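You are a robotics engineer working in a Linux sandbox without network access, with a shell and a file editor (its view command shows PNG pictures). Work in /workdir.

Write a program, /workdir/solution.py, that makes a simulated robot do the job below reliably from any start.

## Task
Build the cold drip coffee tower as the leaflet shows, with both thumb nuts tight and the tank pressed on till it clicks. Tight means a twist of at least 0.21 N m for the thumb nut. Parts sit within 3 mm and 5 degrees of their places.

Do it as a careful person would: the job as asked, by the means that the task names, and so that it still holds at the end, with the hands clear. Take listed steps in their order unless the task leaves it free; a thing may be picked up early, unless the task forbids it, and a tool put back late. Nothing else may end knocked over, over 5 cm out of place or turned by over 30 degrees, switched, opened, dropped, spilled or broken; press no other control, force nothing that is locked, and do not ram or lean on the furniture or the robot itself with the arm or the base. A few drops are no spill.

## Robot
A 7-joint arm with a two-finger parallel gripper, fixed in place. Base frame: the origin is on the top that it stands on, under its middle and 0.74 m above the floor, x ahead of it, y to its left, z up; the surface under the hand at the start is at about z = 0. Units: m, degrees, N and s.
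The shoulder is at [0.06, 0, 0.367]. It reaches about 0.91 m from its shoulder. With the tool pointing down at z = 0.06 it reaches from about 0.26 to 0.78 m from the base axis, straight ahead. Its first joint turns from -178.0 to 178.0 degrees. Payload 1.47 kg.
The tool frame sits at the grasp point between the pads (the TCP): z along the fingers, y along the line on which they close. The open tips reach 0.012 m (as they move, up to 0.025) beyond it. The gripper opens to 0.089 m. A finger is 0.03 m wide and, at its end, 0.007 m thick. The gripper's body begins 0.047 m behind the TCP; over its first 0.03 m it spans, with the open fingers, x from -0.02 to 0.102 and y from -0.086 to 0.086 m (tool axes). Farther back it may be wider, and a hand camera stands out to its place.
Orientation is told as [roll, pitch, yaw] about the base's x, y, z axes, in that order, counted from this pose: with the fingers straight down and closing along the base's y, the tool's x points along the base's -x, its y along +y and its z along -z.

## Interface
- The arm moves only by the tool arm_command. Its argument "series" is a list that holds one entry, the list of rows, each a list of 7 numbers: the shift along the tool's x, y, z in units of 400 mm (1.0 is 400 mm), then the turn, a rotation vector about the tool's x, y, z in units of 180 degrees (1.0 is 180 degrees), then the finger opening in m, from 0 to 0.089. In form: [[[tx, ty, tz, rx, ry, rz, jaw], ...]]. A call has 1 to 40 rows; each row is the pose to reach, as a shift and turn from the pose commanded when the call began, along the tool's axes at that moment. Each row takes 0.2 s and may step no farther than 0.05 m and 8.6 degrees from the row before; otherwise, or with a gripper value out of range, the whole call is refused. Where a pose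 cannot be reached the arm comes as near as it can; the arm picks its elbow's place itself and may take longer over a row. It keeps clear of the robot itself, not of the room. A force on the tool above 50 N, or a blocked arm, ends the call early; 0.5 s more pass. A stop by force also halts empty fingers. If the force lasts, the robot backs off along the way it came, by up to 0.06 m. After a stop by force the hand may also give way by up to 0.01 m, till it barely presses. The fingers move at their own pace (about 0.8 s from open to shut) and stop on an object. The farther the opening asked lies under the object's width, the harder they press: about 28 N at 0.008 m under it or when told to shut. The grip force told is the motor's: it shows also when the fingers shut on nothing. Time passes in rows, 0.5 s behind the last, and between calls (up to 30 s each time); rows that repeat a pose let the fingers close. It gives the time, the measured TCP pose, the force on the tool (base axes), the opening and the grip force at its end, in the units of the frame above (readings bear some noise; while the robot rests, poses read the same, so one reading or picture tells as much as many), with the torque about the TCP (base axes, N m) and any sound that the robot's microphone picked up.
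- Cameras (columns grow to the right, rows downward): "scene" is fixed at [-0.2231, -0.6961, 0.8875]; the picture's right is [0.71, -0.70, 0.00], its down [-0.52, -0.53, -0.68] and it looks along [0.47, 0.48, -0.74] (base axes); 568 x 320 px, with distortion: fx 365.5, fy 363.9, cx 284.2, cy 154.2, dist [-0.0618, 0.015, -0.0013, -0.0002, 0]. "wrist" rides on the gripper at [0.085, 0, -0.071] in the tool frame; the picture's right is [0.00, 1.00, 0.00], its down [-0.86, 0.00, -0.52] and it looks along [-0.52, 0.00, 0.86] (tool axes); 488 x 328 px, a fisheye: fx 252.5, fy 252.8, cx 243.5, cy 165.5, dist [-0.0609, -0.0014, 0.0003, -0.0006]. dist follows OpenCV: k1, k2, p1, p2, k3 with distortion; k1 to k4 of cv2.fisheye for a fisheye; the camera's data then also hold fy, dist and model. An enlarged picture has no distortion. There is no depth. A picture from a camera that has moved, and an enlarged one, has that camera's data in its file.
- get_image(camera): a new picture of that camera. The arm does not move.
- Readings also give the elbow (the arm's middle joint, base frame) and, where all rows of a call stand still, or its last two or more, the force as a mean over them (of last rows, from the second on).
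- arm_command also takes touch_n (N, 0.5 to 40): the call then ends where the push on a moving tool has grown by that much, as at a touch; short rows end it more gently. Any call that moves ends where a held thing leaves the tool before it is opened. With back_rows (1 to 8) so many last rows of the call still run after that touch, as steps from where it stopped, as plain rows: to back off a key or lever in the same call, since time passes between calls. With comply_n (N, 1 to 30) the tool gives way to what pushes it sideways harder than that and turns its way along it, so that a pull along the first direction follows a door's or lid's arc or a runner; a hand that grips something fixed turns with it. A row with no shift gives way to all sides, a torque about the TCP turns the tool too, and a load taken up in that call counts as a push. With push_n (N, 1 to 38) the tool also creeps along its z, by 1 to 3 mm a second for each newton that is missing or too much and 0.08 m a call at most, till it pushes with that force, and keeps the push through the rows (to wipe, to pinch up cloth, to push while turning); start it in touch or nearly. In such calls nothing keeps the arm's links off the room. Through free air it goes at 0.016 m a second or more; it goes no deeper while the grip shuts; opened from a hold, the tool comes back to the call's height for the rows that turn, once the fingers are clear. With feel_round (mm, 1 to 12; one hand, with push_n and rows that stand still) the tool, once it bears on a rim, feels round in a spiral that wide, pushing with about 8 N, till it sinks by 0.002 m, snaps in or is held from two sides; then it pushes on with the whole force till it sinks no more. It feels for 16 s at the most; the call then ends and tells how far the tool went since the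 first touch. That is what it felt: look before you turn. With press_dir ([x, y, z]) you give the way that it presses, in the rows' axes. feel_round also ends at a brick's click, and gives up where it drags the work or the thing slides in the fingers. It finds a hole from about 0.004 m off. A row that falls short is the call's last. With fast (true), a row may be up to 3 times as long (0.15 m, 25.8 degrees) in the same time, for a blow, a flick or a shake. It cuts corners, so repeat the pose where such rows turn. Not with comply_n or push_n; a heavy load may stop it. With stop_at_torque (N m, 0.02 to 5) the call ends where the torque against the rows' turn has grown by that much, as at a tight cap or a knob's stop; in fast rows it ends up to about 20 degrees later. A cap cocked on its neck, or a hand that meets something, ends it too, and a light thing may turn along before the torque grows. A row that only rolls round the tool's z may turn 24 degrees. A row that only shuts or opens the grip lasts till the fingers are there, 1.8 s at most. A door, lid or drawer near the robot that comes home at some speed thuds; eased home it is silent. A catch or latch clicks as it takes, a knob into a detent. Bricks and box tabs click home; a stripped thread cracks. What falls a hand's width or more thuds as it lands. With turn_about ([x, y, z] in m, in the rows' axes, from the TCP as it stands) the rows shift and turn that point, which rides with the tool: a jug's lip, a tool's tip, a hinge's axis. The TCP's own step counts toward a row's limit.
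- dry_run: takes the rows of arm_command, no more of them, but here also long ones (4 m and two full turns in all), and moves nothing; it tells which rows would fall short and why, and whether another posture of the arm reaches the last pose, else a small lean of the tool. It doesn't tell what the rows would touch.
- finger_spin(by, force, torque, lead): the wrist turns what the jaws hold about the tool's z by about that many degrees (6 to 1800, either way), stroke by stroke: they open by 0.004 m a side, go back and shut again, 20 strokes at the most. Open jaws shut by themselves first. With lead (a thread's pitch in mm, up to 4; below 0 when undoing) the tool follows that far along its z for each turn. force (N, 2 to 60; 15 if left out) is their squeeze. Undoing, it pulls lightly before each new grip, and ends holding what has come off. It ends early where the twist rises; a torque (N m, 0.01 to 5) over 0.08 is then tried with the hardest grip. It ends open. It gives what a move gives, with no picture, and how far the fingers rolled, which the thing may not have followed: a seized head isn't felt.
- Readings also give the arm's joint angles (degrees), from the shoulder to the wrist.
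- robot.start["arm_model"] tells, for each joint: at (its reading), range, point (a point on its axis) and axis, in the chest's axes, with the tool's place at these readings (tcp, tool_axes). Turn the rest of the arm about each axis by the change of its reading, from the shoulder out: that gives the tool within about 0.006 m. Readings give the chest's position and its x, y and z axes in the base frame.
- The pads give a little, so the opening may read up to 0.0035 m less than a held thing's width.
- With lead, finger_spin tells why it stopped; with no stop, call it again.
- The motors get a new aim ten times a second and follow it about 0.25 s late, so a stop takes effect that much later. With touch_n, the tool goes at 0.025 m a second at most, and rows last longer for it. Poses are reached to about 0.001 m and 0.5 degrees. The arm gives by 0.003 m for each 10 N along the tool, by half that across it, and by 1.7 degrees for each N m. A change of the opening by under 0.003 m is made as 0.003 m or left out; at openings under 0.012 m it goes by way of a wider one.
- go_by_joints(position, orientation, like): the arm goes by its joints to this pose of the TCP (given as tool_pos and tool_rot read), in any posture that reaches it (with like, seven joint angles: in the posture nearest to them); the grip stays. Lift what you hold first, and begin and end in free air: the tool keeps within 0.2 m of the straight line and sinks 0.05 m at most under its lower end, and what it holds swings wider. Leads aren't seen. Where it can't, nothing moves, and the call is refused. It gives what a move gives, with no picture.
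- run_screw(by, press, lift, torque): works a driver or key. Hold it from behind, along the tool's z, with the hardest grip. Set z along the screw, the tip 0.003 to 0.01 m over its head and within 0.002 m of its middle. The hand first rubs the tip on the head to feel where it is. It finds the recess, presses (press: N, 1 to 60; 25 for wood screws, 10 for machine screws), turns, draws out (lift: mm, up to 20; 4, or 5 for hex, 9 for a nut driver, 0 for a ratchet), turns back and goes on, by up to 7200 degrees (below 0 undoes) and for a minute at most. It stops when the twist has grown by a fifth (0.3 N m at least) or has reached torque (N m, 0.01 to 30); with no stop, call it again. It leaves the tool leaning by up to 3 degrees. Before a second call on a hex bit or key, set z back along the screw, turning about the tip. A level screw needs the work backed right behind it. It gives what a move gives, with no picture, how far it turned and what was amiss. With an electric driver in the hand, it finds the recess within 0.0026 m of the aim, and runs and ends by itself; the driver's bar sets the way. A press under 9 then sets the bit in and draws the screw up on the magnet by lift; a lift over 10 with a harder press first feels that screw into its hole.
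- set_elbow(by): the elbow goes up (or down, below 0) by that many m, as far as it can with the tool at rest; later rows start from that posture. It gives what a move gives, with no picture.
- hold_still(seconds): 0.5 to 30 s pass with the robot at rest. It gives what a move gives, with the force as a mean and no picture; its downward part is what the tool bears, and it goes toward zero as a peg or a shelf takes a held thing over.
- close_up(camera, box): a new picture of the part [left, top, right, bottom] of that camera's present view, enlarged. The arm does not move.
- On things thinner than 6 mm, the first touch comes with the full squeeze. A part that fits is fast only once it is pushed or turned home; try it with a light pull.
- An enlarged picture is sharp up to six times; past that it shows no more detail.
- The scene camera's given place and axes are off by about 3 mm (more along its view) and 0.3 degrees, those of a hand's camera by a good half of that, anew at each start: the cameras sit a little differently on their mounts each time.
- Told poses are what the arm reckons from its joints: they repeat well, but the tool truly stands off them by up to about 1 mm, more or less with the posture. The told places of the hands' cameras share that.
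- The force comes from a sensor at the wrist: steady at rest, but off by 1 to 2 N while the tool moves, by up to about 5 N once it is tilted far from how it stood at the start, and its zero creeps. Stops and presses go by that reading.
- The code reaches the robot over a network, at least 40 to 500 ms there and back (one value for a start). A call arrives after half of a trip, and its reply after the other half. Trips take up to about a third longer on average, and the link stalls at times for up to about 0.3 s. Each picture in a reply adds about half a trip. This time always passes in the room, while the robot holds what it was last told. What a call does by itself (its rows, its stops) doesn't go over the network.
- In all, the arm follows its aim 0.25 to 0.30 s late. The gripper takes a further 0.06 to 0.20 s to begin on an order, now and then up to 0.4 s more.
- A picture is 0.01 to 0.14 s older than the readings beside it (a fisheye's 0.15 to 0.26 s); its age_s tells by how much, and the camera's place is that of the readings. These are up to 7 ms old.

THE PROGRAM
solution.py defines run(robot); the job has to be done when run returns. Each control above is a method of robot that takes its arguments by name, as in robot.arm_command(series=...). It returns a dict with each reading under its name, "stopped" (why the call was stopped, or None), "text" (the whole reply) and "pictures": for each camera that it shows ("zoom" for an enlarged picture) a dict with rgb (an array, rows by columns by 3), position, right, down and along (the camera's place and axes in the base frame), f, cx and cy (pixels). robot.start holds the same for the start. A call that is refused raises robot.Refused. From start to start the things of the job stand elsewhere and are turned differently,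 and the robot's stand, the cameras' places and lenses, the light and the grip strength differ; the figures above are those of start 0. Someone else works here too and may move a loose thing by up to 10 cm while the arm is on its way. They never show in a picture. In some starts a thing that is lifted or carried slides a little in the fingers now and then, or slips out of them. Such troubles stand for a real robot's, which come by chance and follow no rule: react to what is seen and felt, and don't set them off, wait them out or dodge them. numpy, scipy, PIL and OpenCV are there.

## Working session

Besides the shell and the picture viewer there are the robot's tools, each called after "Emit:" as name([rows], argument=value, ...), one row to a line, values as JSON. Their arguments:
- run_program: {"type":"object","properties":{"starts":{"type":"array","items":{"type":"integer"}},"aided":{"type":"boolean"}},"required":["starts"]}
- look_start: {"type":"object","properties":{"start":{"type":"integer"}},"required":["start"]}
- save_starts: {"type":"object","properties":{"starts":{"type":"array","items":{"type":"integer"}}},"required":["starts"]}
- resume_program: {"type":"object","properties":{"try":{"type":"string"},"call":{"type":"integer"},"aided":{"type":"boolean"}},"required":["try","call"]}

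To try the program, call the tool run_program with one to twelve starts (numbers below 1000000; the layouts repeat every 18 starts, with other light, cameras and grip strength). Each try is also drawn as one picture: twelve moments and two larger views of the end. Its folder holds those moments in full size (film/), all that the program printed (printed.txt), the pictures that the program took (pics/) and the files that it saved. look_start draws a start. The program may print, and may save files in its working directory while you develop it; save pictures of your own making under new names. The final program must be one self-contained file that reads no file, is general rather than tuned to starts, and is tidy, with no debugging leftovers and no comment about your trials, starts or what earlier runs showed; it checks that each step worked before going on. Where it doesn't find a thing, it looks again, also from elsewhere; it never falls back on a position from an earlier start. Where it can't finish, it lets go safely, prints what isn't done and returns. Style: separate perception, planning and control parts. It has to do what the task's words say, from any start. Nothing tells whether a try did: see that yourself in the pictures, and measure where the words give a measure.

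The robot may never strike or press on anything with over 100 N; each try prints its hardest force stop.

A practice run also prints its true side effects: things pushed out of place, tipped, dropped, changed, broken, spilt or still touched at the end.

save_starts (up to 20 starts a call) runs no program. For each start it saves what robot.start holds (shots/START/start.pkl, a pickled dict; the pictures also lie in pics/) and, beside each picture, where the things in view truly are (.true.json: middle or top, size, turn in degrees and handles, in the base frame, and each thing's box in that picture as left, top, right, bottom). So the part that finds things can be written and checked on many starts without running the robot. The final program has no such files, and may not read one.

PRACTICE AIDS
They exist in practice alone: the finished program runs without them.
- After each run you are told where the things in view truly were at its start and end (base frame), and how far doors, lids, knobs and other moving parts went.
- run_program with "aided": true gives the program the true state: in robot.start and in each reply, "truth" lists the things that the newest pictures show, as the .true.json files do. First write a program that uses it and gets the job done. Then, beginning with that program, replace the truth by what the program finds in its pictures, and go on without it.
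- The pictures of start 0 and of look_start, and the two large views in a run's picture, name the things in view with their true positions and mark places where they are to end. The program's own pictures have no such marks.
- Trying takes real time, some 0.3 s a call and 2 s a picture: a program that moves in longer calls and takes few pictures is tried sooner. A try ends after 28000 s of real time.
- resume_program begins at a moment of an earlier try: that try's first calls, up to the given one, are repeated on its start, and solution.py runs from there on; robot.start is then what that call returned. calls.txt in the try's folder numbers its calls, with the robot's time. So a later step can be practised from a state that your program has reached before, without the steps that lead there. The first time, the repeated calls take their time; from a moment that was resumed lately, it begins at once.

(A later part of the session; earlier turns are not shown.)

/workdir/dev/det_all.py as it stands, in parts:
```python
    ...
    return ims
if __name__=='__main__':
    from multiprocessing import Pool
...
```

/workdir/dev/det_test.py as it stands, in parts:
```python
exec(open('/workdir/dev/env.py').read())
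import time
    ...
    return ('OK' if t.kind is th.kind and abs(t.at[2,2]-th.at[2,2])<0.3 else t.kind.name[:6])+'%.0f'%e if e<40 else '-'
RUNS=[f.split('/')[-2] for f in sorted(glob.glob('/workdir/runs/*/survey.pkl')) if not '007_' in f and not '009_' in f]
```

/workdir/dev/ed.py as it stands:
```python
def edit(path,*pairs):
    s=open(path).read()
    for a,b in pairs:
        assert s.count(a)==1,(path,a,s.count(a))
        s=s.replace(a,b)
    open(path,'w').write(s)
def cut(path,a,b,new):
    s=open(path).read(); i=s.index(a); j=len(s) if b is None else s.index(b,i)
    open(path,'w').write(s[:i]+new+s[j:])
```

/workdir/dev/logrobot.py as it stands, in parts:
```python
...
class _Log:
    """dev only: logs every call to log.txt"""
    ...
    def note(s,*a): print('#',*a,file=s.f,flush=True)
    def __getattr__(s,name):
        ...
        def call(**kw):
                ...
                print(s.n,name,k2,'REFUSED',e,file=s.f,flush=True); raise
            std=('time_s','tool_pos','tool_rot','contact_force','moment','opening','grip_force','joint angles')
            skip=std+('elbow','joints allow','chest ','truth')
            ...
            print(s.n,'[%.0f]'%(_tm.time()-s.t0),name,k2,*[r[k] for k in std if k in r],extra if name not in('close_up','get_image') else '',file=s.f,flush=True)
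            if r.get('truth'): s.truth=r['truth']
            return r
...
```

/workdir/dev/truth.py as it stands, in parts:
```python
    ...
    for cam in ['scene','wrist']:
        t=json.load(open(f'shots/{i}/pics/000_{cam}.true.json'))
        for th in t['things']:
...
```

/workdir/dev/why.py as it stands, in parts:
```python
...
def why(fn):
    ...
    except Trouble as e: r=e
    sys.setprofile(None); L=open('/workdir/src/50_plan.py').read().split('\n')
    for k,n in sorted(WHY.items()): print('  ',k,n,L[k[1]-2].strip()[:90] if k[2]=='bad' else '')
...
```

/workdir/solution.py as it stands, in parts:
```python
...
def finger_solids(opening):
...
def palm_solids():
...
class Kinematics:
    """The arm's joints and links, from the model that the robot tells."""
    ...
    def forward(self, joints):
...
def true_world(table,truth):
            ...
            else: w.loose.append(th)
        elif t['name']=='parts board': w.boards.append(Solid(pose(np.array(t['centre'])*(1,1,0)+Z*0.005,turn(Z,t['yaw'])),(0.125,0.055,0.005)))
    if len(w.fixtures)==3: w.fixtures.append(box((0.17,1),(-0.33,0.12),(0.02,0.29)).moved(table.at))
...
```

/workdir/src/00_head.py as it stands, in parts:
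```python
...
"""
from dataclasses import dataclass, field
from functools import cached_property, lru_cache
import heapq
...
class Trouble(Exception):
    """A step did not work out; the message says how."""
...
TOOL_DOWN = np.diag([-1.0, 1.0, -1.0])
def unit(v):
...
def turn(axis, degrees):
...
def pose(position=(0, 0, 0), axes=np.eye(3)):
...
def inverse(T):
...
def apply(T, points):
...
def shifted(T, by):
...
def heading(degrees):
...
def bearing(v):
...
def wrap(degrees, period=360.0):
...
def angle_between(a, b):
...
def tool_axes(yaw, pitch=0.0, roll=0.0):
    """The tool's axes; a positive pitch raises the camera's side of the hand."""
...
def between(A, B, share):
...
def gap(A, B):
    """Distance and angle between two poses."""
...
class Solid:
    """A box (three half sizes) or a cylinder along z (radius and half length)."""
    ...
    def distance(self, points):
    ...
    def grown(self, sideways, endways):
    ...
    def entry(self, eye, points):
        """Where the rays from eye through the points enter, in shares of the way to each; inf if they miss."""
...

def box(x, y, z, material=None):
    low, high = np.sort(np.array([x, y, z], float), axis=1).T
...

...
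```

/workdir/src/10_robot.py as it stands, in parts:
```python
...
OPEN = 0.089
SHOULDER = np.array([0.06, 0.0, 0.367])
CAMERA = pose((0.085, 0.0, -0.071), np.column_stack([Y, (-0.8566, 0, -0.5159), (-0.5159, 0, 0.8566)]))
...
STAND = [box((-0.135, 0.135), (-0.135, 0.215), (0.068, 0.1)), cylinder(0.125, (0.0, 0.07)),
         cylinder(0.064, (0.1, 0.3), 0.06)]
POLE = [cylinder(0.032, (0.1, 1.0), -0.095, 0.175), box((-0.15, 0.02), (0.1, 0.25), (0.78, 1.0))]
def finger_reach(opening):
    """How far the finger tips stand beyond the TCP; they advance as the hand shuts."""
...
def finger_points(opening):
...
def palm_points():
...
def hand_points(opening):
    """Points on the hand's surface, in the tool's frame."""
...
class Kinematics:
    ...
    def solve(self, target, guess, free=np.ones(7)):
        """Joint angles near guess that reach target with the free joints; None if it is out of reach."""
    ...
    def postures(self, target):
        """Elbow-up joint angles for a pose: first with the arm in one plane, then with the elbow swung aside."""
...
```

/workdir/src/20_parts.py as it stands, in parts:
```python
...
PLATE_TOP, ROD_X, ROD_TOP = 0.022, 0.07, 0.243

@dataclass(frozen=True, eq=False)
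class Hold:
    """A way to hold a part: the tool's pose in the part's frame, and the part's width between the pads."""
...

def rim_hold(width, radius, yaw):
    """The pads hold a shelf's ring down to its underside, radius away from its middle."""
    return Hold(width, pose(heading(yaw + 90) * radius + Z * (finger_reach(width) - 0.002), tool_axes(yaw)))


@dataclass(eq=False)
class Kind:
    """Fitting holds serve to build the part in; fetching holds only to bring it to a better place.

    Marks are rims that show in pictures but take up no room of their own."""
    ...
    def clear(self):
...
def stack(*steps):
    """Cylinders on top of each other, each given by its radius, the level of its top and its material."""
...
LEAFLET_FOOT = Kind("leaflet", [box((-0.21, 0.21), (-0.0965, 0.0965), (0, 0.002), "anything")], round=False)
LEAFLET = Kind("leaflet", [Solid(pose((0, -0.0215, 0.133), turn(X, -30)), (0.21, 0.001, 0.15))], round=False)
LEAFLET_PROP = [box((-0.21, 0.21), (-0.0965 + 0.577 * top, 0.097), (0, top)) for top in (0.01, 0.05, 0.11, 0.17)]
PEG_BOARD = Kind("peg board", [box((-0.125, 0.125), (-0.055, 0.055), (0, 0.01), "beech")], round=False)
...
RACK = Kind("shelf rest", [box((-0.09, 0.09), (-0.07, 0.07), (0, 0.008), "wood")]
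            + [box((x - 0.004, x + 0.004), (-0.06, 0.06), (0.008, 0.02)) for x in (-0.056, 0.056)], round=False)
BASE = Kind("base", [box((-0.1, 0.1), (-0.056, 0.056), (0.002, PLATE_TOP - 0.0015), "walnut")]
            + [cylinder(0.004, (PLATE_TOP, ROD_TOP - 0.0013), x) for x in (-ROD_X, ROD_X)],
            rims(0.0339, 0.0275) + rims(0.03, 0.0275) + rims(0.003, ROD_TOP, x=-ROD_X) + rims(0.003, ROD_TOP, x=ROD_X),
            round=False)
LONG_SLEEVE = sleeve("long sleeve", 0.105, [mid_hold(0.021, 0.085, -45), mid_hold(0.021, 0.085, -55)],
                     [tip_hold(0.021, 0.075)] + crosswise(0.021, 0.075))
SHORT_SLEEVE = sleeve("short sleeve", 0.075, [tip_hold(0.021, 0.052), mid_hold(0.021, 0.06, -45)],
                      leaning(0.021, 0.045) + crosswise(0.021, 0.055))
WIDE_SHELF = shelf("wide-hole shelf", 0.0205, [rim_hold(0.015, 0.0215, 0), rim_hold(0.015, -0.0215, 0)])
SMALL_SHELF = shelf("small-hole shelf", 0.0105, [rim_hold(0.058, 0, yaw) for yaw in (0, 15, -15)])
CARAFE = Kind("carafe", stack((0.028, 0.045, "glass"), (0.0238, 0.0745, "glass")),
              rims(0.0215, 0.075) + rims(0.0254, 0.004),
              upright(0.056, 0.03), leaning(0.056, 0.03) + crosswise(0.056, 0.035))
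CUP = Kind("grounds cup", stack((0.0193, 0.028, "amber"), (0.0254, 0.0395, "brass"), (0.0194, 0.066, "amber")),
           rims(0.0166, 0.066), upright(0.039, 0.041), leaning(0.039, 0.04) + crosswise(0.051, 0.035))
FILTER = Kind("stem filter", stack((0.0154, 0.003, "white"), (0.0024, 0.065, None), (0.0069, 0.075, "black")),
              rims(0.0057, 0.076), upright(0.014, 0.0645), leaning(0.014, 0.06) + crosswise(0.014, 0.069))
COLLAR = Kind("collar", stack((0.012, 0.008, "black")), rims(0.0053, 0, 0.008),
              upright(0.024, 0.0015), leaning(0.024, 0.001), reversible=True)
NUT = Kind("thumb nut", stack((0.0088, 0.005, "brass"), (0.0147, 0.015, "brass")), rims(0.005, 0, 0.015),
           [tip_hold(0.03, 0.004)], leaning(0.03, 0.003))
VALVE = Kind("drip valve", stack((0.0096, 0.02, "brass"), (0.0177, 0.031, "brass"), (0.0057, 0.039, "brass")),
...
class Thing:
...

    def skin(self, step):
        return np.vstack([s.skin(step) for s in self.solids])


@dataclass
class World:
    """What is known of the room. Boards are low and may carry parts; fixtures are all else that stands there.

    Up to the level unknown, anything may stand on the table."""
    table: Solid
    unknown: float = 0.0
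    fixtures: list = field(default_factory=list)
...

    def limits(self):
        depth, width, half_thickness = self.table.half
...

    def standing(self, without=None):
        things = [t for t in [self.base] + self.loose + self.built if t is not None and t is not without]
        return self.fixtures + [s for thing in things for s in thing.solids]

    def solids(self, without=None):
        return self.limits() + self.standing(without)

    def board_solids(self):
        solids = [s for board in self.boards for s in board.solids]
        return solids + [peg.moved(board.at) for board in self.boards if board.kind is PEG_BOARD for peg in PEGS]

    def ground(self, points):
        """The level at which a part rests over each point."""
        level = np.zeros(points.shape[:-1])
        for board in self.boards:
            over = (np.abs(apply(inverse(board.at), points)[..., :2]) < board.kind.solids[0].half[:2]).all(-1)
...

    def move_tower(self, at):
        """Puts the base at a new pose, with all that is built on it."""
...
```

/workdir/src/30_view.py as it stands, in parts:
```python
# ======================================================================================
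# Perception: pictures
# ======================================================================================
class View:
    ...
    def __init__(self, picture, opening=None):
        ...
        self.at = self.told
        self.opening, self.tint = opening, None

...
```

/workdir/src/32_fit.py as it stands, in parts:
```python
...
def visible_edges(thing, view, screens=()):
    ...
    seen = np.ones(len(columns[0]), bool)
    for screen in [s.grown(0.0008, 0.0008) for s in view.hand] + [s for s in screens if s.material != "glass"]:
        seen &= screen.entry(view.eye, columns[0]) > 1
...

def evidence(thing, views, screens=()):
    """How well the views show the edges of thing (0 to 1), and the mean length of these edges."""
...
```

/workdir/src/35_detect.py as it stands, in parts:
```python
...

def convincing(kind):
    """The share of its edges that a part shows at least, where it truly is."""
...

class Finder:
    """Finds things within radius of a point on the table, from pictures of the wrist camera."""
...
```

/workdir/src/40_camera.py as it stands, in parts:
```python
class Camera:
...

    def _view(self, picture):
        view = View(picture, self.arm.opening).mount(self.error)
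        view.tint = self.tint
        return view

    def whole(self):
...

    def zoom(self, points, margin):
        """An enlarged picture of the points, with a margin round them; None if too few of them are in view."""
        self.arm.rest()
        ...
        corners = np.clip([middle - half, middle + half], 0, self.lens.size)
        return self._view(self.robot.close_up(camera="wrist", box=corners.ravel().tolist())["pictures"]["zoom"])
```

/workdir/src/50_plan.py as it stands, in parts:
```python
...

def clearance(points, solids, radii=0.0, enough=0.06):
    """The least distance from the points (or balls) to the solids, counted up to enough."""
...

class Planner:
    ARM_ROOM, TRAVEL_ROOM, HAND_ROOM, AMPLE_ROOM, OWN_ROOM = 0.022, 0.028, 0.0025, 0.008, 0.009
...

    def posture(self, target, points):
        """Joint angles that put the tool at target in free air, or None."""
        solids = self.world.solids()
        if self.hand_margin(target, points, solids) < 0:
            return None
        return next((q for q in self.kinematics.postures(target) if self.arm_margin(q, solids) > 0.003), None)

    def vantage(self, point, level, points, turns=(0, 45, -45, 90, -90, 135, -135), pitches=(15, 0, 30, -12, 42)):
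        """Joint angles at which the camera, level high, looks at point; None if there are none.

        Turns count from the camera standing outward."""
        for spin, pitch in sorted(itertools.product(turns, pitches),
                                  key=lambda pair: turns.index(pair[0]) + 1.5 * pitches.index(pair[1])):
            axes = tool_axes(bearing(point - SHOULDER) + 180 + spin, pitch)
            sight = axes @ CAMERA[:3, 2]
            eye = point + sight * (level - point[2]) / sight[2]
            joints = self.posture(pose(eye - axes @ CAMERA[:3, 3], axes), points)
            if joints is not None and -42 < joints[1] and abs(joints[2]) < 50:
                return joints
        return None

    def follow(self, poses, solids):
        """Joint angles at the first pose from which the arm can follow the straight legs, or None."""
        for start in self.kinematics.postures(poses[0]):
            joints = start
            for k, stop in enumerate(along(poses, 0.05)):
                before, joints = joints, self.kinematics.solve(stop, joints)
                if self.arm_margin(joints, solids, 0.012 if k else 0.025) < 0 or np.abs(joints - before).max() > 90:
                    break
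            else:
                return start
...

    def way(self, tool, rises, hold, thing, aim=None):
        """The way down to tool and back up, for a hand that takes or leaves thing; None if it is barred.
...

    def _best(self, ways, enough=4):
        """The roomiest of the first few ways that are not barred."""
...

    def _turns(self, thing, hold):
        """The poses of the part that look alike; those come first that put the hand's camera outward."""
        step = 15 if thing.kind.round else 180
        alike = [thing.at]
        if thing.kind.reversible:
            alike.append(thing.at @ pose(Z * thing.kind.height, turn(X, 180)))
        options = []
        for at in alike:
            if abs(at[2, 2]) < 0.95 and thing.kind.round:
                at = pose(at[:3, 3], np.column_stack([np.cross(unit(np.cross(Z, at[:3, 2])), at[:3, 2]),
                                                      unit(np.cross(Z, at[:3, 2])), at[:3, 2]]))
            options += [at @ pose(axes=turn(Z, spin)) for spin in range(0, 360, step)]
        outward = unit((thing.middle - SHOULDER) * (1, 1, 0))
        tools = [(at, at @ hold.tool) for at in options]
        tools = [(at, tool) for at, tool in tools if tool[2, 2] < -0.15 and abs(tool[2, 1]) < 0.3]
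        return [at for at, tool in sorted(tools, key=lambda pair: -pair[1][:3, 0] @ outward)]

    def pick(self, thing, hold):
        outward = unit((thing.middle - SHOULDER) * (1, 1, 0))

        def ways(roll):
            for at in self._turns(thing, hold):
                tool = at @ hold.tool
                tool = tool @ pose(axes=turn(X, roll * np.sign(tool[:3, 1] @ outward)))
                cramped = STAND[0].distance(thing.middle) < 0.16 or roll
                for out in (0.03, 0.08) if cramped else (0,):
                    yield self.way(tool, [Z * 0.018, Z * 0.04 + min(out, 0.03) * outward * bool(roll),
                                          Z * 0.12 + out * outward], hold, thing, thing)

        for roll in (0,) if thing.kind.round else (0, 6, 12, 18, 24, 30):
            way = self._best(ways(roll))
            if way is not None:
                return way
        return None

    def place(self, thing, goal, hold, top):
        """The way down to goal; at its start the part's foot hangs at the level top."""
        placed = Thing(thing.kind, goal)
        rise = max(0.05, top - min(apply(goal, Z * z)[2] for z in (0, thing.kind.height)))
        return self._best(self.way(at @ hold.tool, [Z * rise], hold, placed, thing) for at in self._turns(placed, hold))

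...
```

```bash
cd /workdir && export OMP_NUM_THREADS=1 OPENBLAS_NUM_THREADS=1 && cat > /tmp/e.py <<'E'
import sys; sys.path.insert(0,'/workdir/dev')
from ed import *
P='/workdir/src/20_parts.py'
cut(P,'    def limits(self):','    def board_solids','''    def standing(self, without=None):
        things = [t for t in [self.base] + self.loose + self.built if t is not None and t is not without]
        return self.fixtures + [s for thing in things for s in thing.solids]

    def solids(self, without=None):
        depth, width, _ = self.table.half
        walls = [box((depth, depth + 1), (-2, 2), (0, 3)), box((-2, 2), (width, width + 1), (0, 3)),
                 box((-2, 2), (-width - 1, -width), (0, 3))]
        return [wall.moved(self.table.at) for wall in walls] + self.standing(without)

    def shunned(self):
        """What the arm keeps away from on its longer ways."""
        return self.solids() + [self.table.grown(0, self.unknown)]

''')
edit(P,('''    Up to the level unknown, anything may stand on the table."""
    table: Solid
    unknown: float = 0.0''','''    Up to the level unknown, anything may stand anywhere on the table."""
    table: Solid
    unknown: float = 0.29'''),
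('''    def skin(self, step):
        return np.vstack([s.skin(step) for s in self.solids])
''','''    def skin(self, step):
        return np.vstack([s.skin(step) for s in self.solids])

    def moved(self, T):
        return Thing(self.kind, T @ self.at)
'''),
('''

@dataclass(eq=False)
class Thing:''','''SOMETHING = Kind("something", stack((0.014, 0.01, "anything")))


@dataclass(eq=False)
class Step:
    """A step of the leaflet: a part goes onto its mate, at x along and level over the mate's foot.

    A part that has to be fastened first comes to rest by proud above its seat."""
    kind: Kind
    mate: Kind
    level: float
    x: float = 0.0
    proud: float = 0.0

    def seat(self, mate):
        return pose(apply(mate.at, (self.x, 0, mate.kind.height / 2)) + Z * (self.level - mate.kind.height / 2),
                    turn(Z, bearing(mate.at[:3, 0])))


def on_rods(kind, level, proud=0.0):
    return [Step(kind, BASE, level, x, proud) for x in (-ROD_X, ROD_X)]


STEPS = [*on_rods(LONG_SLEEVE, PLATE_TOP), Step(CARAFE, BASE, PLATE_TOP), Step(WIDE_SHELF, BASE, 0.127),
         Step(CUP, WIDE_SHELF, -0.018), Step(FILTER, CUP, 0.004), *on_rods(SHORT_SLEEVE, 0.137),
         Step(SMALL_SHELF, BASE, 0.212), *on_rods(COLLAR, 0.222), *on_rods(NUT, 0.230, proud=0.007),
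         Step(VALVE, SMALL_SHELF, -0.01), Step(TANK, VALVE, 0.031, proud=0.004), Step(LID, TANK, 0.075)]
PARTS = [step.kind for step in STEPS]


@dataclass(eq=False)
class Thing:'''),
('''    def move_tower(self, at):''','''    def mate(self, step):
        return next(thing for thing in [self.base] + self.built if thing.kind is step.mate)

    def missing(self):
        """The kinds of the parts whose whereabouts are not known."""
        kinds = list(PARTS)
        for thing in self.built + self.loose:
            if thing.kind in kinds:
                kinds.remove(thing.kind)
        return kinds

    def move_tower(self, at):'''))

P='/workdir/src/50_plan.py'
cut(P,'@dataclass\nclass Way:','class Planner:','''def hidden(point, eye, solids):
    return any(s.entry(eye, point[None])[0] < 1 for s in solids if s.material != "glass")


def load_points(kind, hold):
    """Points on the hand and on the part that it holds, in the tool's frame."""
    return np.vstack([hand_points(hold.width)[::3], Thing(kind, inverse(hold.tool)).skin(0.008)])


@dataclass
class Way:
    """Straight legs from a pose in free air, reached with joints, down to where the hand has a part at pose at."""
    joints: np.ndarray
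    poses: list
    at: np.ndarray
    jaw: float
    room: float


@dataclass
class Move:
    """How thing is taken, and the free spot where it is set down if it cannot go straight to its seat."""
    thing: Thing
    hold: Hold
    pick: Way
    spot: np.ndarray = None


''')
cut(P,'    def posture(self','    def follow(','''    def posture(self, target, points):
        """Joint angles that put the tool at target in free air, or None."""
        solids = self.world.shunned()
        if self.hand_margin(target, points, solids) < 0:
            return None
        return next((q for q in self.kinematics.postures(target) if self.arm_margin(q, solids) > 0.003), None)

    def vantage(self, point, level, spin=0, screens=()):
        """Joint angles at which the camera, level high, looks at point past the screens; None if there are none.

        The hand's turn is near spin, counted from the camera standing outward."""
        pitches = (15, 0, 30, -12, 42)
        turns = sorted(range(-135, 136, 45), key=lambda other: abs(other - spin))
        for spin, pitch in sorted(itertools.product(turns, pitches),
                                  key=lambda pair: turns.index(pair[0]) + 1.5 * pitches.index(pair[1])):
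            axes = tool_axes(bearing(point - SHOULDER) + 180 + spin, pitch)
            sight = axes @ CAMERA[:3, 2]
            eye = point + sight * (level - point[2]) / sight[2]
            if not hidden(point, eye, screens):
                joints = self.posture(pose(eye - axes @ CAMERA[:3, 3], axes), hand_points(OPEN)[::3])
                if joints is not None and -42 < joints[1] and abs(joints[2]) < 50:
                    return joints
        return None

    def can_shift(self, joints, target, points):
        """Whether the tool can go a short way straight to target."""
        joints, solids = self.kinematics.solve(target, joints), self.world.solids()
        return self.arm_margin(joints, solids, 0.012) > 0 and self.hand_margin(target, points, solids) > -0.018

''')
edit(P,('''        solids = self.world.solids()
        stops =''','''        solids = self.world.shunned()
        stops ='''))
cut(P,'    def way(self','    def _best','''    def way(self, thing, at, hold, rises):
        """The way down to a hand that takes or leaves thing at the pose at; None if it is barred.

        Rises are the way's corners as seen from its end."""
        tool, part = at @ hold.tool, Thing(thing.kind, at)
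        poses = [shifted(tool, rise) for rise in rises[::-1]] + [tool]
        lowest = apply(tool, hand_points(hold.width))[:, 2].min()
        others = [s for s in self.world.solids(without=thing) + self.world.board_solids() if s.top > lowest - 0.0003]
        if lowest < 0.0005:
            return None
        for spare in (0.018, 0.012, 0.007):
            jaw = round(min(OPEN, hold.width + spare), 3)
            points = np.vstack([hand_points(jaw), finger_points(hold.width)])
            if clearance(apply(tool, points), STAND + POLE) < self.OWN_ROOM:
                continue
            room = min(clearance(apply(T, points), others) for T in along([shifted(tool, rises[0]), tool], 0.03))
            if room > self.AMPLE_ROOM or room > self.HAND_ROOM and spare < 0.01:
                break
        else:
            return None
        if clearance(apply(tool, palm_points()), part.solids) < 0.004:
            return None
        load = part.skin(0.006)
        for T in along(poses, 0.03):
            hand = apply(T, hand_points(jaw))
            if (clearance(hand, others) < self.HAND_ROOM or clearance(hand, STAND + POLE) < self.OWN_ROOM
                    or clearance(load + T[:3, 3] - tool[:3, 3], STAND) < 0.003):
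                return None
        joints = self.follow(poses, others)
        return None if joints is None else Way(joints, poses, at, jaw, room)

''')
cut(P,'    def _turns',None,'''    def _turns(self, thing, hold):
        """The poses of the part that look alike; those come first that put the hand's camera outward."""
        step = 15 if thing.kind.round else 180
        alike = [thing.at]
        if thing.kind.reversible:
            alike.append(thing.at @ pose(Z * thing.kind.height, turn(X, 180)))
        options = []
        for at in alike:
            if abs(at[2, 2]) < 0.95 and thing.kind.round:
                level = unit(np.cross(Z, at[:3, 2]))
                at = pose(at[:3, 3], np.column_stack([np.cross(level, at[:3, 2]), level, at[:3, 2]]))
            options += [at @ pose(axes=turn(Z, spin)) for spin in range(0, 360, step)]
        outward = unit((thing.middle - SHOULDER) * (1, 1, 0))
        tools = [(at, at @ hold.tool) for at in options]
        tools = [(at, tool) for at, tool in tools if tool[2, 2] < -0.15 and abs(tool[2, 1]) < 0.55]
        return [at for at, tool in sorted(tools, key=lambda pair: -pair[1][:3, 0] @ outward)]

    def pick(self, thing, hold):
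        outward = unit((thing.middle - SHOULDER) * (1, 1, 0))
        rolled = abs(hold.tool[2, 1]) > 0.05
        outs = (0.03, 0.08) if rolled or STAND[0].distance(thing.middle) < 0.16 else (0,)
        return self._best(self.way(thing, at, hold, [Z * 0.018, Z * 0.04 + 0.03 * outward * rolled, Z * 0.12 + out * outward])
                          for at in self._turns(thing, hold) for out in outs)

    def place(self, thing, goal, hold, top):
        """The way down to goal; at its start the part's foot hangs at the level top at least."""
        rise = max(0.05, top - goal[2, 3])
        return self._best(self.way(thing, at, hold, [Z * rise]) for at in self._turns(Thing(thing.kind, goal), hold))

    def free_spots(self, thing):
        """Poses on the table with room round them, within easy reach; roomy ones near thing come first."""
        world = self.world
        spots = ground_grid((-0.6, -0.7), (0.7, 0.7), 0.03).reshape(-1, 3).astype(float)
        others = world.solids(without=thing) + world.board_solids() + STAND
        room = np.min([s.distance(spots + Z * s.at[2, 3].clip(0, 0.08)) for s in others], axis=0) - thing.kind.radius
        inside = (np.abs(apply(inverse(world.table.at), spots)[:, :2]) < np.array(world.table.half[:2]) - 0.08).all(1)
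        reach = np.linalg.norm((spots - SHOULDER)[:, :2], axis=1)
        cost = np.linalg.norm(spots - thing.middle, axis=1) * 0.05 - np.minimum(room, 0.09)
        good = inside & (reach > 0.3) & (reach < 0.6) & (room > 0.03)
        return [pose(spot, turn(Z, bearing(spot - SHOULDER) + 90)) for spot in spots[good][np.argsort(cost[good])][:12]]

    def spot_for(self, thing, hold, later=()):
        """A free spot where thing can be set down with hold, and be taken again with one of the later holds."""
        for spot in self.free_spots(thing):
            if self.place(thing, spot, hold, SPOT_TOP):
                at, thing.at = thing.at, spot
                good = not later or any(self.pick(thing, other) for other in later)
                thing.at = at
                if good:
                    return spot
        return None

    def _aside(self, thing, later=()):
        for hold in (*thing.kind.fitting, *thing.kind.fetching):
            pick = self.pick(thing, hold)
            spot = pick and self.spot_for(thing, hold, later)
            if spot is not None:
                return Move(thing, hold, pick, spot)
        return None

    def move(self, things, seat):
        """The next move that brings one of the things to seat: straight, by way of a free spot, or by clearing the way."""
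        kind = things[0].kind
        holds = []
        for hold in kind.fitting:
            if self.place(things[0], seat, hold, TOWER_TOP):
                holds.append(hold)
                for thing in things:
                    pick = self.pick(thing, hold)
                    if pick:
                        return Move(thing, hold, pick)
        if not holds:
            raise Trouble(f"the hand cannot bring the {kind.name} to its place")
        neighbours = sorted(set(self.world.loose) - set(things), key=lambda t: np.linalg.norm(t.middle - things[0].middle))
        moves = itertools.chain((self._aside(thing, holds) for thing in things),
                                (self._aside(t) for t in neighbours if np.linalg.norm(t.middle - things[0].middle) < 0.13))
        move = next(filter(None, moves), None)
        if move is None:
            raise Trouble(f"the hand cannot get at the {kind.name}")
        return move
''')
edit(P,('''def clearance(''','''TOWER_TOP, SPOT_TOP = ROD_TOP + 0.03, 0.12


def clearance('''))
P='/workdir/src/20_parts.py'
edit(P,('''def rim_hold(width, radius, yaw):
    """The pads hold a shelf's ring down to its underside, radius away from its middle."""
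    return Hold(width, pose(heading(yaw + 90) * radius + Z * (finger_reach(width) - 0.002), tool_axes(yaw)))''',
'''def rim_hold(width, radius, yaw=0.0, roll=0.0):
    """The pads hold a shelf's ring down to its underside, radius away from its middle."""
    axes = tool_axes(yaw, 0, roll)
    return Hold(width, pose(heading(yaw + 90) * radius + Z * 0.005 - axes[:, 2] * (finger_reach(width) - 0.007), axes))'''),
('''[rim_hold(0.015, 0.0215, 0), rim_hold(0.015, -0.0215, 0)])''',
 '''[rim_hold(0.0085, side * 0.0247, roll=roll)
                                               for roll in (0, 8, -8, 15, -15, 22, -22) for side in (1, -1)])'''))
E
python3 /tmp/e.py; grep -n "wide-hole" runs/012_start18/log.txt | cut -c1-200; awk '/=== STEP 3 /,/=== STEP 4 /' runs/012_start18/log.txt | grep -v "close_up\|get_image\|hold_still" | cut -c1-260
```

```text
130:# === STEP 3 wide-hole shelf call 108
135:# hover wide-hole shelf ([0.174, 0.05, 0.025], -96.0, 0, [0.02, 0.03]) expected [0.174 0.05  0.025]
141:# near wide-hole shelf ([0.174, 0.05, 0.025], -96.0, 0, [0.02, 0.03]) expected [0.174 0.05  0.025]
150:# lifted wide-hole shelf ([0.196, 0.063, 0.146], -96.0, 0, [0.141, 0.152]) expected [0.1968 0.0622 0.1527]
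156:# above wide-hole shelf ([0.288, -0.137, 0.271], -174.0, 18, [0.258, 0.285]) expected [ 0.2878 -0.1361  0.2773]
171:# placed wide-hole shelf ([0.288, -0.136, 0.132], -173.0, 0, [0.127, 0.137]) expected [ 0.288 -0.136  0.13 ]
# === STEP 3 wide-hole shelf call 108
109 [144] arm_command {'series': '1 rows->[0.0, 0.0, 0.0, 0.0, 0.0, 0.0, 33.0]'} 130.2 [0.2882, -0.1355, 0.3246] [-0.2, 0.2, 156.0] [-0.4, -0.1, 0.2] [0.01, -0.06, -0.01] 0.0328 0.1 [-0.4, -47.2, -25.1, 152.3, -18.8, 72.8, 11.7] mean force: [-0.39, -0.17, 0.4]
110 [146] go_by_joints {'position': [0.223, 0.06, 0.163], 'orientation': [-18.0, 0.0, -96.0], 'like': [13.557, -28.543, 0.0, 172.083, 7.396, 53.703, -75.702]} 132.8 [0.2226, 0.0601, 0.1623] [-18.0, 0.0, -95.7] [0.2, 0.0, 0.4] [0.0, 0.01, 0.0] 0.0328 0.0 [14.1,
# hover wide-hole shelf ([0.174, 0.05, 0.025], -96.0, 0, [0.02, 0.03]) expected [0.174 0.05  0.025]
114 [149] arm_command {'series': '2 rows->[0.0, 24.7, 76.1, 0.0, -0.0, 0.0, 33.0]'} 135.4 [0.2231, 0.06, 0.0829] [-18.2, 0.0, -95.9] [-0.1, 0.2, 0.2] [-0.03, -0.02, 0.02] 0.0328 0.1 [17.5, -3.6, -1.6, 172.8, 13.9, 28.5, -81.4] 
115 [150] arm_command {'series': '1 rows->[-14.9, -18.0, 29.0, 0.0, 0.0, 0.0, 33.0]'} 136.2 [0.1954, 0.0473, 0.0603] [-18.0, 0.1, -95.9] [-0.4, -0.2, -0.2] [0.04, -0.04, -0.01] 0.0328 0.1 [18.8, 1.3, -1.1, 177.1, 22.0, 19.5, -88.4] 
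# near wide-hole shelf ([0.174, 0.05, 0.025], -96.0, 0, [0.02, 0.03]) expected [0.174 0.05  0.025]
119 [153] arm_command {'series': '1 rows->[0.0, 5.6, 17.1, 0.0, 0.0, 0.0, 33.0]', 'touch_n': 8} 139.1 [0.1954, 0.0478, 0.0427] [-18.0, 0.1, -95.8] [0.1, 0.1, 0.5] [-0.02, -0.02, 0.02] 0.0328 0.0 [17.6, 9.1, 3.5, 175.0, 32.6, 14.2, -95.9] 
120 [154] arm_command {'series': '1 rows->[0.0, 0.0, 0.0, 0.0, 0.0, 0.0, 3.0]'} 140.4 [0.1954, 0.0478, 0.0426] [-18.0, 0.0, -95.8] [0.2, -0.1, 0.4] [0.01, -0.01, 0.0] 0.0168 28.1 [17.6, 9.2, 3.6, 175.0, 32.6, 14.1, -95.9] mean force: [0.04, -0.07, 0.38]
121 [155] arm_command {'series': '1 rows->[0.0, -5.6, -17.1, 0.0, 0.0, 0.0, 3.0]'} 141.2 [0.195, 0.0481, 0.0607] [-18.0, 0.1, -95.8] [0.2, 0.1, -0.5] [-0.01, 0.03, 0.01] 0.0168 27.6 [19.8, 1.1, -1.8, 177.2, 22.2, 19.5, -88.2] 
122 [156] arm_command {'series': '1 rows->[14.9, 18.0, -29.0, 0.0, 0.0, 0.0, 3.0]'} 142.1 [0.223, 0.0594, 0.0827] [-18.1, 0.0, -95.8] [0.3, -0.3, -0.3] [0.04, 0.03, -0.01] 0.0168 27.8 [18.7, -3.7, -2.8, 173.0, 13.8, 28.2, -81.4] 
123 [157] arm_command {'series': '2 rows->[0.0, -24.7, -76.1, 0.0, 0.0, 0.0, 3.0]'} 143.2 [0.2226, 0.0596, 0.1629] [-18.0, 0.0, -95.8] [0.3, -0.1, -0.1] [0.02, 0.01, 0.0] 0.0168 28.0 [15.5, -28.8, -2.3, 172.2, 6.0, 53.7, -74.8] 
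# lifted wide-hole shelf ([0.196, 0.063, 0.146], -96.0, 0, [0.141, 0.152]) expected [0.1968 0.0622 0.1527]
127 [162] go_by_joints {'position': [0.29, -0.157, 0.42], 'orientation': [0.001, -0.0, -174.0], 'like': [-19.669, -40.338, -10.19, 135.561, -6.599, 84.358, -32.793]} 147.1 [0.2898, -0.1577, 0.4203] [0.1, 0.0, -174.1] [0.3, -0.5, -0.7] [0.06, 0.04, 0.0] 0.0168 
128 [164] go_by_joints {'position': [0.29, -0.157, 0.296], 'orientation': [0.001, -0.001, -174.001], 'like': [-20.717, -38.396, -12.511, 154.798, -8.66, 63.189, -32.626]} 148.3 [0.29, -0.1575, 0.295] [0.1, 0.0, -174.1] [-0.2, -0.6, -0.4] [0.08, -0.04, -0.01] 0
# above wide-hole shelf ([0.288, -0.137, 0.271], -174.0, 18, [0.258, 0.285]) expected [ 0.2878 -0.1361  0.2773]
# fix [-0.00020687  0.00085541  0.00629908]
134 [168] arm_command {'series': '1 rows->[-0.1, -0.9, -6.3, 0.0, 0.0, -0.0, 3.0]'} 151.1 [0.2897, -0.1563, 0.3019] [0.0, 0.0, -174.0] [0.0, -0.7, -0.4] [0.08, -0.02, -0.01] 0.0168 27.8 [-20.5, -39.1, -12.4, 154.2, -8.6, 64.5, -32.4] 
136 [170] arm_command {'series': '1 rows->[0.4, 0.2, -0.3, 0.0, 0.0, 0.0, 3.0]'} 153.0 [0.2908, -0.1569, 0.3019] [0.0, 0.0, -174.0] [0.5, -0.6, -0.1] [0.07, 0.06, -0.01] 0.0168 27.6 [-20.4, -38.7, -12.4, 153.9, -8.6, 64.4, -32.4] 
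137 [180] arm_command {'series': '4 rows->[0.0, -0.0, 152.0, 0.0, 0.0, 0.0, 3.0]', 'touch_n': 5} 159.8 [0.2904, -0.1568, 0.1503] [0.0, 0.0, -174.1] [0.0, -0.7, 0.5] [0.13, -0.02, 0.0] 0.0152 27.6 [-19.4, -15.7, -17.4, 167.1, -9.8, 28.3, -33.5] 
# down to [-0.1 -0.  -4. ] [-0.3 -0.9  0. ]
139 [183] arm_command {'series': '1 rows->[0.0, 0.0, 0.0, 0.0, 0.0, 0.0, 22.0]'} 162.7 [0.2904, -0.1567, 0.1502] [0.0, 0.0, -174.0] [-0.4, -0.7, -0.2] [0.1, -0.07, 0.0] 0.022 0.1 [-19.4, -15.7, -17.3, 167.1, -9.8, 28.3, -33.4] mean force: [-0.24, -0.6, -0.15]
140 [184] arm_command {'series': '4 rows->[0.0, 0.0, -151.7, 0.0, 0.0, 0.0, 22.0]'} 164.3 [0.2907, -0.1564, 0.3022] [0.0, 0.0, -174.1] [0.2, -0.6, -0.3] [0.1, 0.02, -0.01] 0.022 0.0 [-19.9, -39.0, -12.8, 154.0, -8.9, 64.5, -32.0] 
# placed wide-hole shelf ([0.288, -0.136, 0.132], -173.0, 0, [0.127, 0.137]) expected [ 0.288 -0.136  0.13 ]
# === STEP 4 grounds cup call 143
```

```bash
cd /workdir && export OMP_NUM_THREADS=1 OPENBLAS_NUM_THREADS=1 && python3 - <<'E'
import sys; sys.path.insert(0,'/workdir/dev')
from ed import *
edit('/workdir/src/20_parts.py',('rim_hold(0.0085, side * 0.0247, roll=roll)','rim_hold(0.0155, side * 0.0213, roll=roll)'))
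edit('/workdir/src/32_fit.py',('''def evidence(''','''def local_fit(thing, views, slack, reaches, screens=()):
    """The thing fitted to the views if they bear it out, else None."""
    views = [view for view in views if view is not None]
    thing = fit(thing, views, slack, reaches, screens=screens)[0]
    return thing if evidence(thing, views, screens)[0] > convincing(thing.kind) - 0.05 else None


def convincing(kind):
    """The share of its edges that a part shows at least, where it truly is."""
    return 0.47 if kind.clear else 0.65


def evidence('''))
cut('/workdir/src/35_detect.py','def convincing','class Finder','')
E
cat > src/70_arm.py <<'E'


# ======================================================================================
# Control: the arm
# ======================================================================================

class Arm:
    """Moves the tool in the base frame and keeps the newest readings."""

    def __init__(self, robot, planner):
        self.robot, self.planner = robot, planner
        self.jaw = OPEN
        self._read(robot.start)

    def _read(self, reply, aim=None):
        """Takes in a reply; aim is the pose last commanded, if that is known."""
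        self.reply, self.stopped, self.resting = reply, reply["stopped"], False
        self.at = pose(reply["tool_pos"], tool_axes(*reply["tool_rot"][::-1]))
        self.joints, self.opening = np.array(reply["joint angles"]), reply["opening"]
        self.aim = self.at if aim is None else aim
        return self.stopped

    def _row(self, target):
        step = inverse(self.aim) @ target
        spin = Rotation.from_matrix(step[:3, :3]).as_rotvec(degrees=True)
        return [float(v) for v in (*step[:3, 3] / 0.4, *spin / 180, self.jaw)]

    def line(self, target, step=0.04, **how):
        """Goes straight to target in rows of that length, and tells why it stopped short, if it did."""
        start, (length, angle) = self.aim, gap(self.aim, target)
        count = int(np.clip(np.ceil(max(length / step, angle / 7)), 1, 40))
        rows = [self._row(between(start, target, (k + 1) / count)) for k in range(count)]
        if self._read(self.robot.arm_command(series=[rows], **how), target):
            way = target[:3, 3] - start[:3, 3]
            on_line = between(start, target, np.clip((self.at - start)[:3, 3] @ way / (way @ way + 1e-9), 0, 1))
            self.aim = on_line if gap(on_line, self.at)[0] < 0.002 and gap(on_line, self.at)[1] < 1 else self.at
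        return self.stopped

    def go(self, target, **how):
        """Goes straight to target, where nothing should be in the way."""
        if self.line(target, **how):
            raise Trouble(f"the arm was stopped: {self.stopped}")

    def rise(self, level):
        if level > self.aim[2, 3]:
            self.line(shifted(self.aim, Z * (level - self.aim[2, 3])))

    def _by_joints(self, joints):
        target = self.planner.kinematics.forward(joints)
        angles = Rotation.from_matrix(target[:3, :3] @ TOOL_DOWN).as_euler("xyz", degrees=True)
        try:
            reply = self.robot.go_by_joints(position=target[:3, 3].tolist(), orientation=angles.tolist(), like=joints.tolist())
        except self.robot.Refused:
            if gap(self.aim, target)[0] > 0.3:
                raise Trouble("the arm finds no way") from None
            return self.go(target)
        if self._read(reply, None if reply["stopped"] else target):
            raise Trouble(f"the arm was stopped: {self.stopped}")

    def travel(self, goal, points):
        """Goes by joints to the posture goal; points are the hand and its load, in the tool's frame."""
        for stop in self.planner.route(self.joints, goal, points):
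            start = self.joints
            count = int(np.ceil(np.abs((stop - start) * (1, 1.2, 1, 1, 0.7, 0.7, 0.3)).max() / 65))
            for k in range(count):
                self._by_joints(start + (stop - start) * (k + 1) / count)

    def rest(self):
        """Lets the arm come to rest."""
        if not self.resting:
            self._read(self.robot.hold_still(seconds=0.5), self.aim)
            self.resting = True

    def set_jaw(self, opening):
        opening = float(np.clip(opening, 0, OPEN))
        if opening != self.jaw:
            self.jaw = opening
            self.line(self.aim)

    def push_down(self, force, rows=6, **how):
        """Pushes straight down with that force, and tells whether something clicked."""
        down = (self.aim[:3, :3].T @ -Z).tolist()
        self._read(self.robot.arm_command(series=[[self._row(self.aim)] * rows], push_n=force, press_dir=down, **how))
        return "click" in self.reply["text"]

    def spin(self, degrees, torque, lead):
        """Turns what lies between the jaws like a nut, and tells whether the twist rose to the torque."""
        self._read(self.robot.finger_spin(by=degrees, force=15, torque=torque, lead=lead))
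        return "rose to the torque" in self.reply["text"]
E
cat > src/75_scout.py <<'E'


# ======================================================================================
# Control: looking about
# ======================================================================================

class Scout:
    """Takes the camera about with an empty hand, and enters what it finds into the world."""

    def __init__(self, arm, camera, planner):
        self.arm, self.camera, self.planner, self.world = arm, camera, planner, planner.world

    def visit(self, joints):
        """Goes to that posture, and tells whether it got there."""
        if joints is None:
            return False
        try:
            self.arm.set_jaw(OPEN)
            self.arm.travel(joints, hand_points(OPEN)[::3])
        except Trouble:
            return False
        return True

    def _pictures(self, postures):
        postures = sorted((joints for joints in postures if joints is not None), key=lambda q: q[0] + q[2])
        return [self.camera.whole() for joints in postures if self.visit(joints)]

    def _survey(self, spin):
        """Pictures of the whole table."""
        depth, width, _ = self.world.table.half
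        spots = [apply(self.world.table.at, (u * depth, v * width, 0.02))
                 for u in (-0.45, 0.4) for v in (-0.72, -0.36, 0, 0.36, 0.72)]
        outward = [(spot - SHOULDER) * (1, 1, 0) for spot in spots]
        spots = [spot - out + unit(out) * np.clip(np.linalg.norm(out), 0.2, 0.72) for spot, out in zip(spots, outward)]
        return self._pictures(self.planner.vantage(spot, 0.45, spin) for spot in spots)

    def _finder(self, views, ruled_out=()):
        return Finder(self.world, views, self.world.table.at[:3, 3], 1.0, ruled_out)

    def _find_leaflet(self, views):
        for foot in self._finder(views).guess([LEAFLET_FOOT]):
            facing = pose(axes=turn(Z, 180 * (foot.at[:3, 1] @ self.world.table.at[:3, 0] < 0)))
            leaflet = fit(Thing(LEAFLET, foot.at @ facing), views, (0.01, 0.01, 0.0005, 0.2, 0.2, 3), (0.025, 0.01, 0.005))[0]
            self.world.fixtures = leaflet.solids + [s.moved(leaflet.at) for s in LEAFLET_PROP]

    def _calibrate(self):
        """Looks at the base from four sides, which shows how the camera sits on the hand."""
        base, looks = self.world.base, []
        yaws = [bearing(base.at[:3, 0]) + 45 + 90 * k for k in range(4)]
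        for yaw in sorted(yaws, key=lambda yaw: wrap(180 + bearing(base.middle - SHOULDER) - yaw)):
            if self.visit(self.planner.posture(pose(base.at[:3, 3] + Z * 0.31, tool_axes(yaw)), hand_points(OPEN)[::3])):
                views = [self.camera.zoom(apply(base.at, (x, 0, ROD_TOP)), 0.02) for x in (-ROD_X, ROD_X)]
                views += [self.camera.zoom(apply(base.at, Z * PLATE_TOP), 0.06), self.camera.whole()]
                looks.append([view for view in views if view is not None])
        if len(looks) < 2:
            raise Trouble("the base cannot be looked at from enough sides")
        self.camera.error, self.world.base = calibrate(base, looks)

    def explore(self):
        """Finds the leaflet, the base, the boards and the parts."""
        self.arm.rise(0.36)
        views = []
        for spin in (0, 90, -90):
            views += self._survey(spin)
            self.camera.learn_tint(views)
            self._find_leaflet(views)
            self.world.base = next(iter(self._finder(views).guess([BASE])), None)
            if self.world.fixtures and self.world.base:
                break
        else:
            raise Trouble("the base or the leaflet is not to be seen")
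        self.world.unknown = 0.09
        self._calibrate()
        views = [view.mount(self.camera.error) for view in views]
        self.world.boards = self._finder(views).guess([PEG_BOARD, RACK])
        self._sift(views, self.world.table.at[:3, 3], 1.0)
        self._search_table(lambda missing: missing)
        self._turn_peg_board()

    def _turn_peg_board(self):
        """The pegs are on the side where the long sleeves stand."""
        for board in self.world.boards:
            sides = [apply(inverse(board.at), thing.middle)[1] for thing in self.world.loose if thing.kind is LONG_SLEEVE]
            if board.kind is PEG_BOARD and sum(sides) < 0:
                board.at = board.at @ pose(axes=turn(Z, 180))

    def _inspect(self, guesses, spin):
        """Looks closely at each guess, and enters the parts that are truly there."""
        def screens(guess):
            return STAND + self.world.standing() + [s for other in guesses if other is not guess for s in other.solids]

        def peak(guess):
            return guess.middle + Z * 0.002

        waiting = sorted(guesses, key=lambda guess: bearing(guess.middle - SHOULDER))
        while waiting:
            first = waiting.pop(0)
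            joints = self.planner.vantage(peak(first), 0.36, spin, screens(first))
            if not self.visit(joints if joints is not None else self.planner.vantage(peak(first), 0.42, spin)):
                continue
            others = [guess for guess in waiting if self.camera.shows_well(guess, screens(guess))]
            for guess in [first] + others:
                view = self.camera.zoom(guess.skin(0.02), 0.03)
                if view is not None:
                    self.world.loose += Finder(self.world, [view], guess.middle, 0.035).identify(list(dict.fromkeys(PARTS)))
            waiting = [guess for guess in waiting if guess not in others]

    def _sift(self, views, around, radius, spin=0):
        """Inspects the spots where the views suggest a missing part, the likeliest first."""
        ruled_out = []
        for toppled, vague in ((False, 0), (False, 0), (True, 0), (False, 3)):
            if not self.world.missing() or not views:
                break
            finder = Finder(self.world, views, around, radius, ruled_out)
            guesses = finder.guess([SOMETHING] * vague or self.world.missing(), toppled)
            self._inspect(guesses, spin)
            ruled_out += [guess.middle for guess in guesses]

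    def _search_table(self, wanted):
        """Surveys the table from other sides as long as wanted(missing kinds) holds."""
        for spin in (70, -70):
            if wanted(self.world.missing()):
                self._sift(self._survey(spin), self.world.table.at[:3, 3], 1.0, spin)

    def search(self, kind, around):
        """Takes stock again round a point where a part went astray; if it is not there, on the whole table."""
        around = around * (1, 1, 0)
        self.world.loose = [t for t in self.world.loose if np.linalg.norm((t.middle - around)[:2]) > 0.12]
        views = self._pictures(self.planner.vantage(around, 0.42, spin) for spin in (0, 90, -90))
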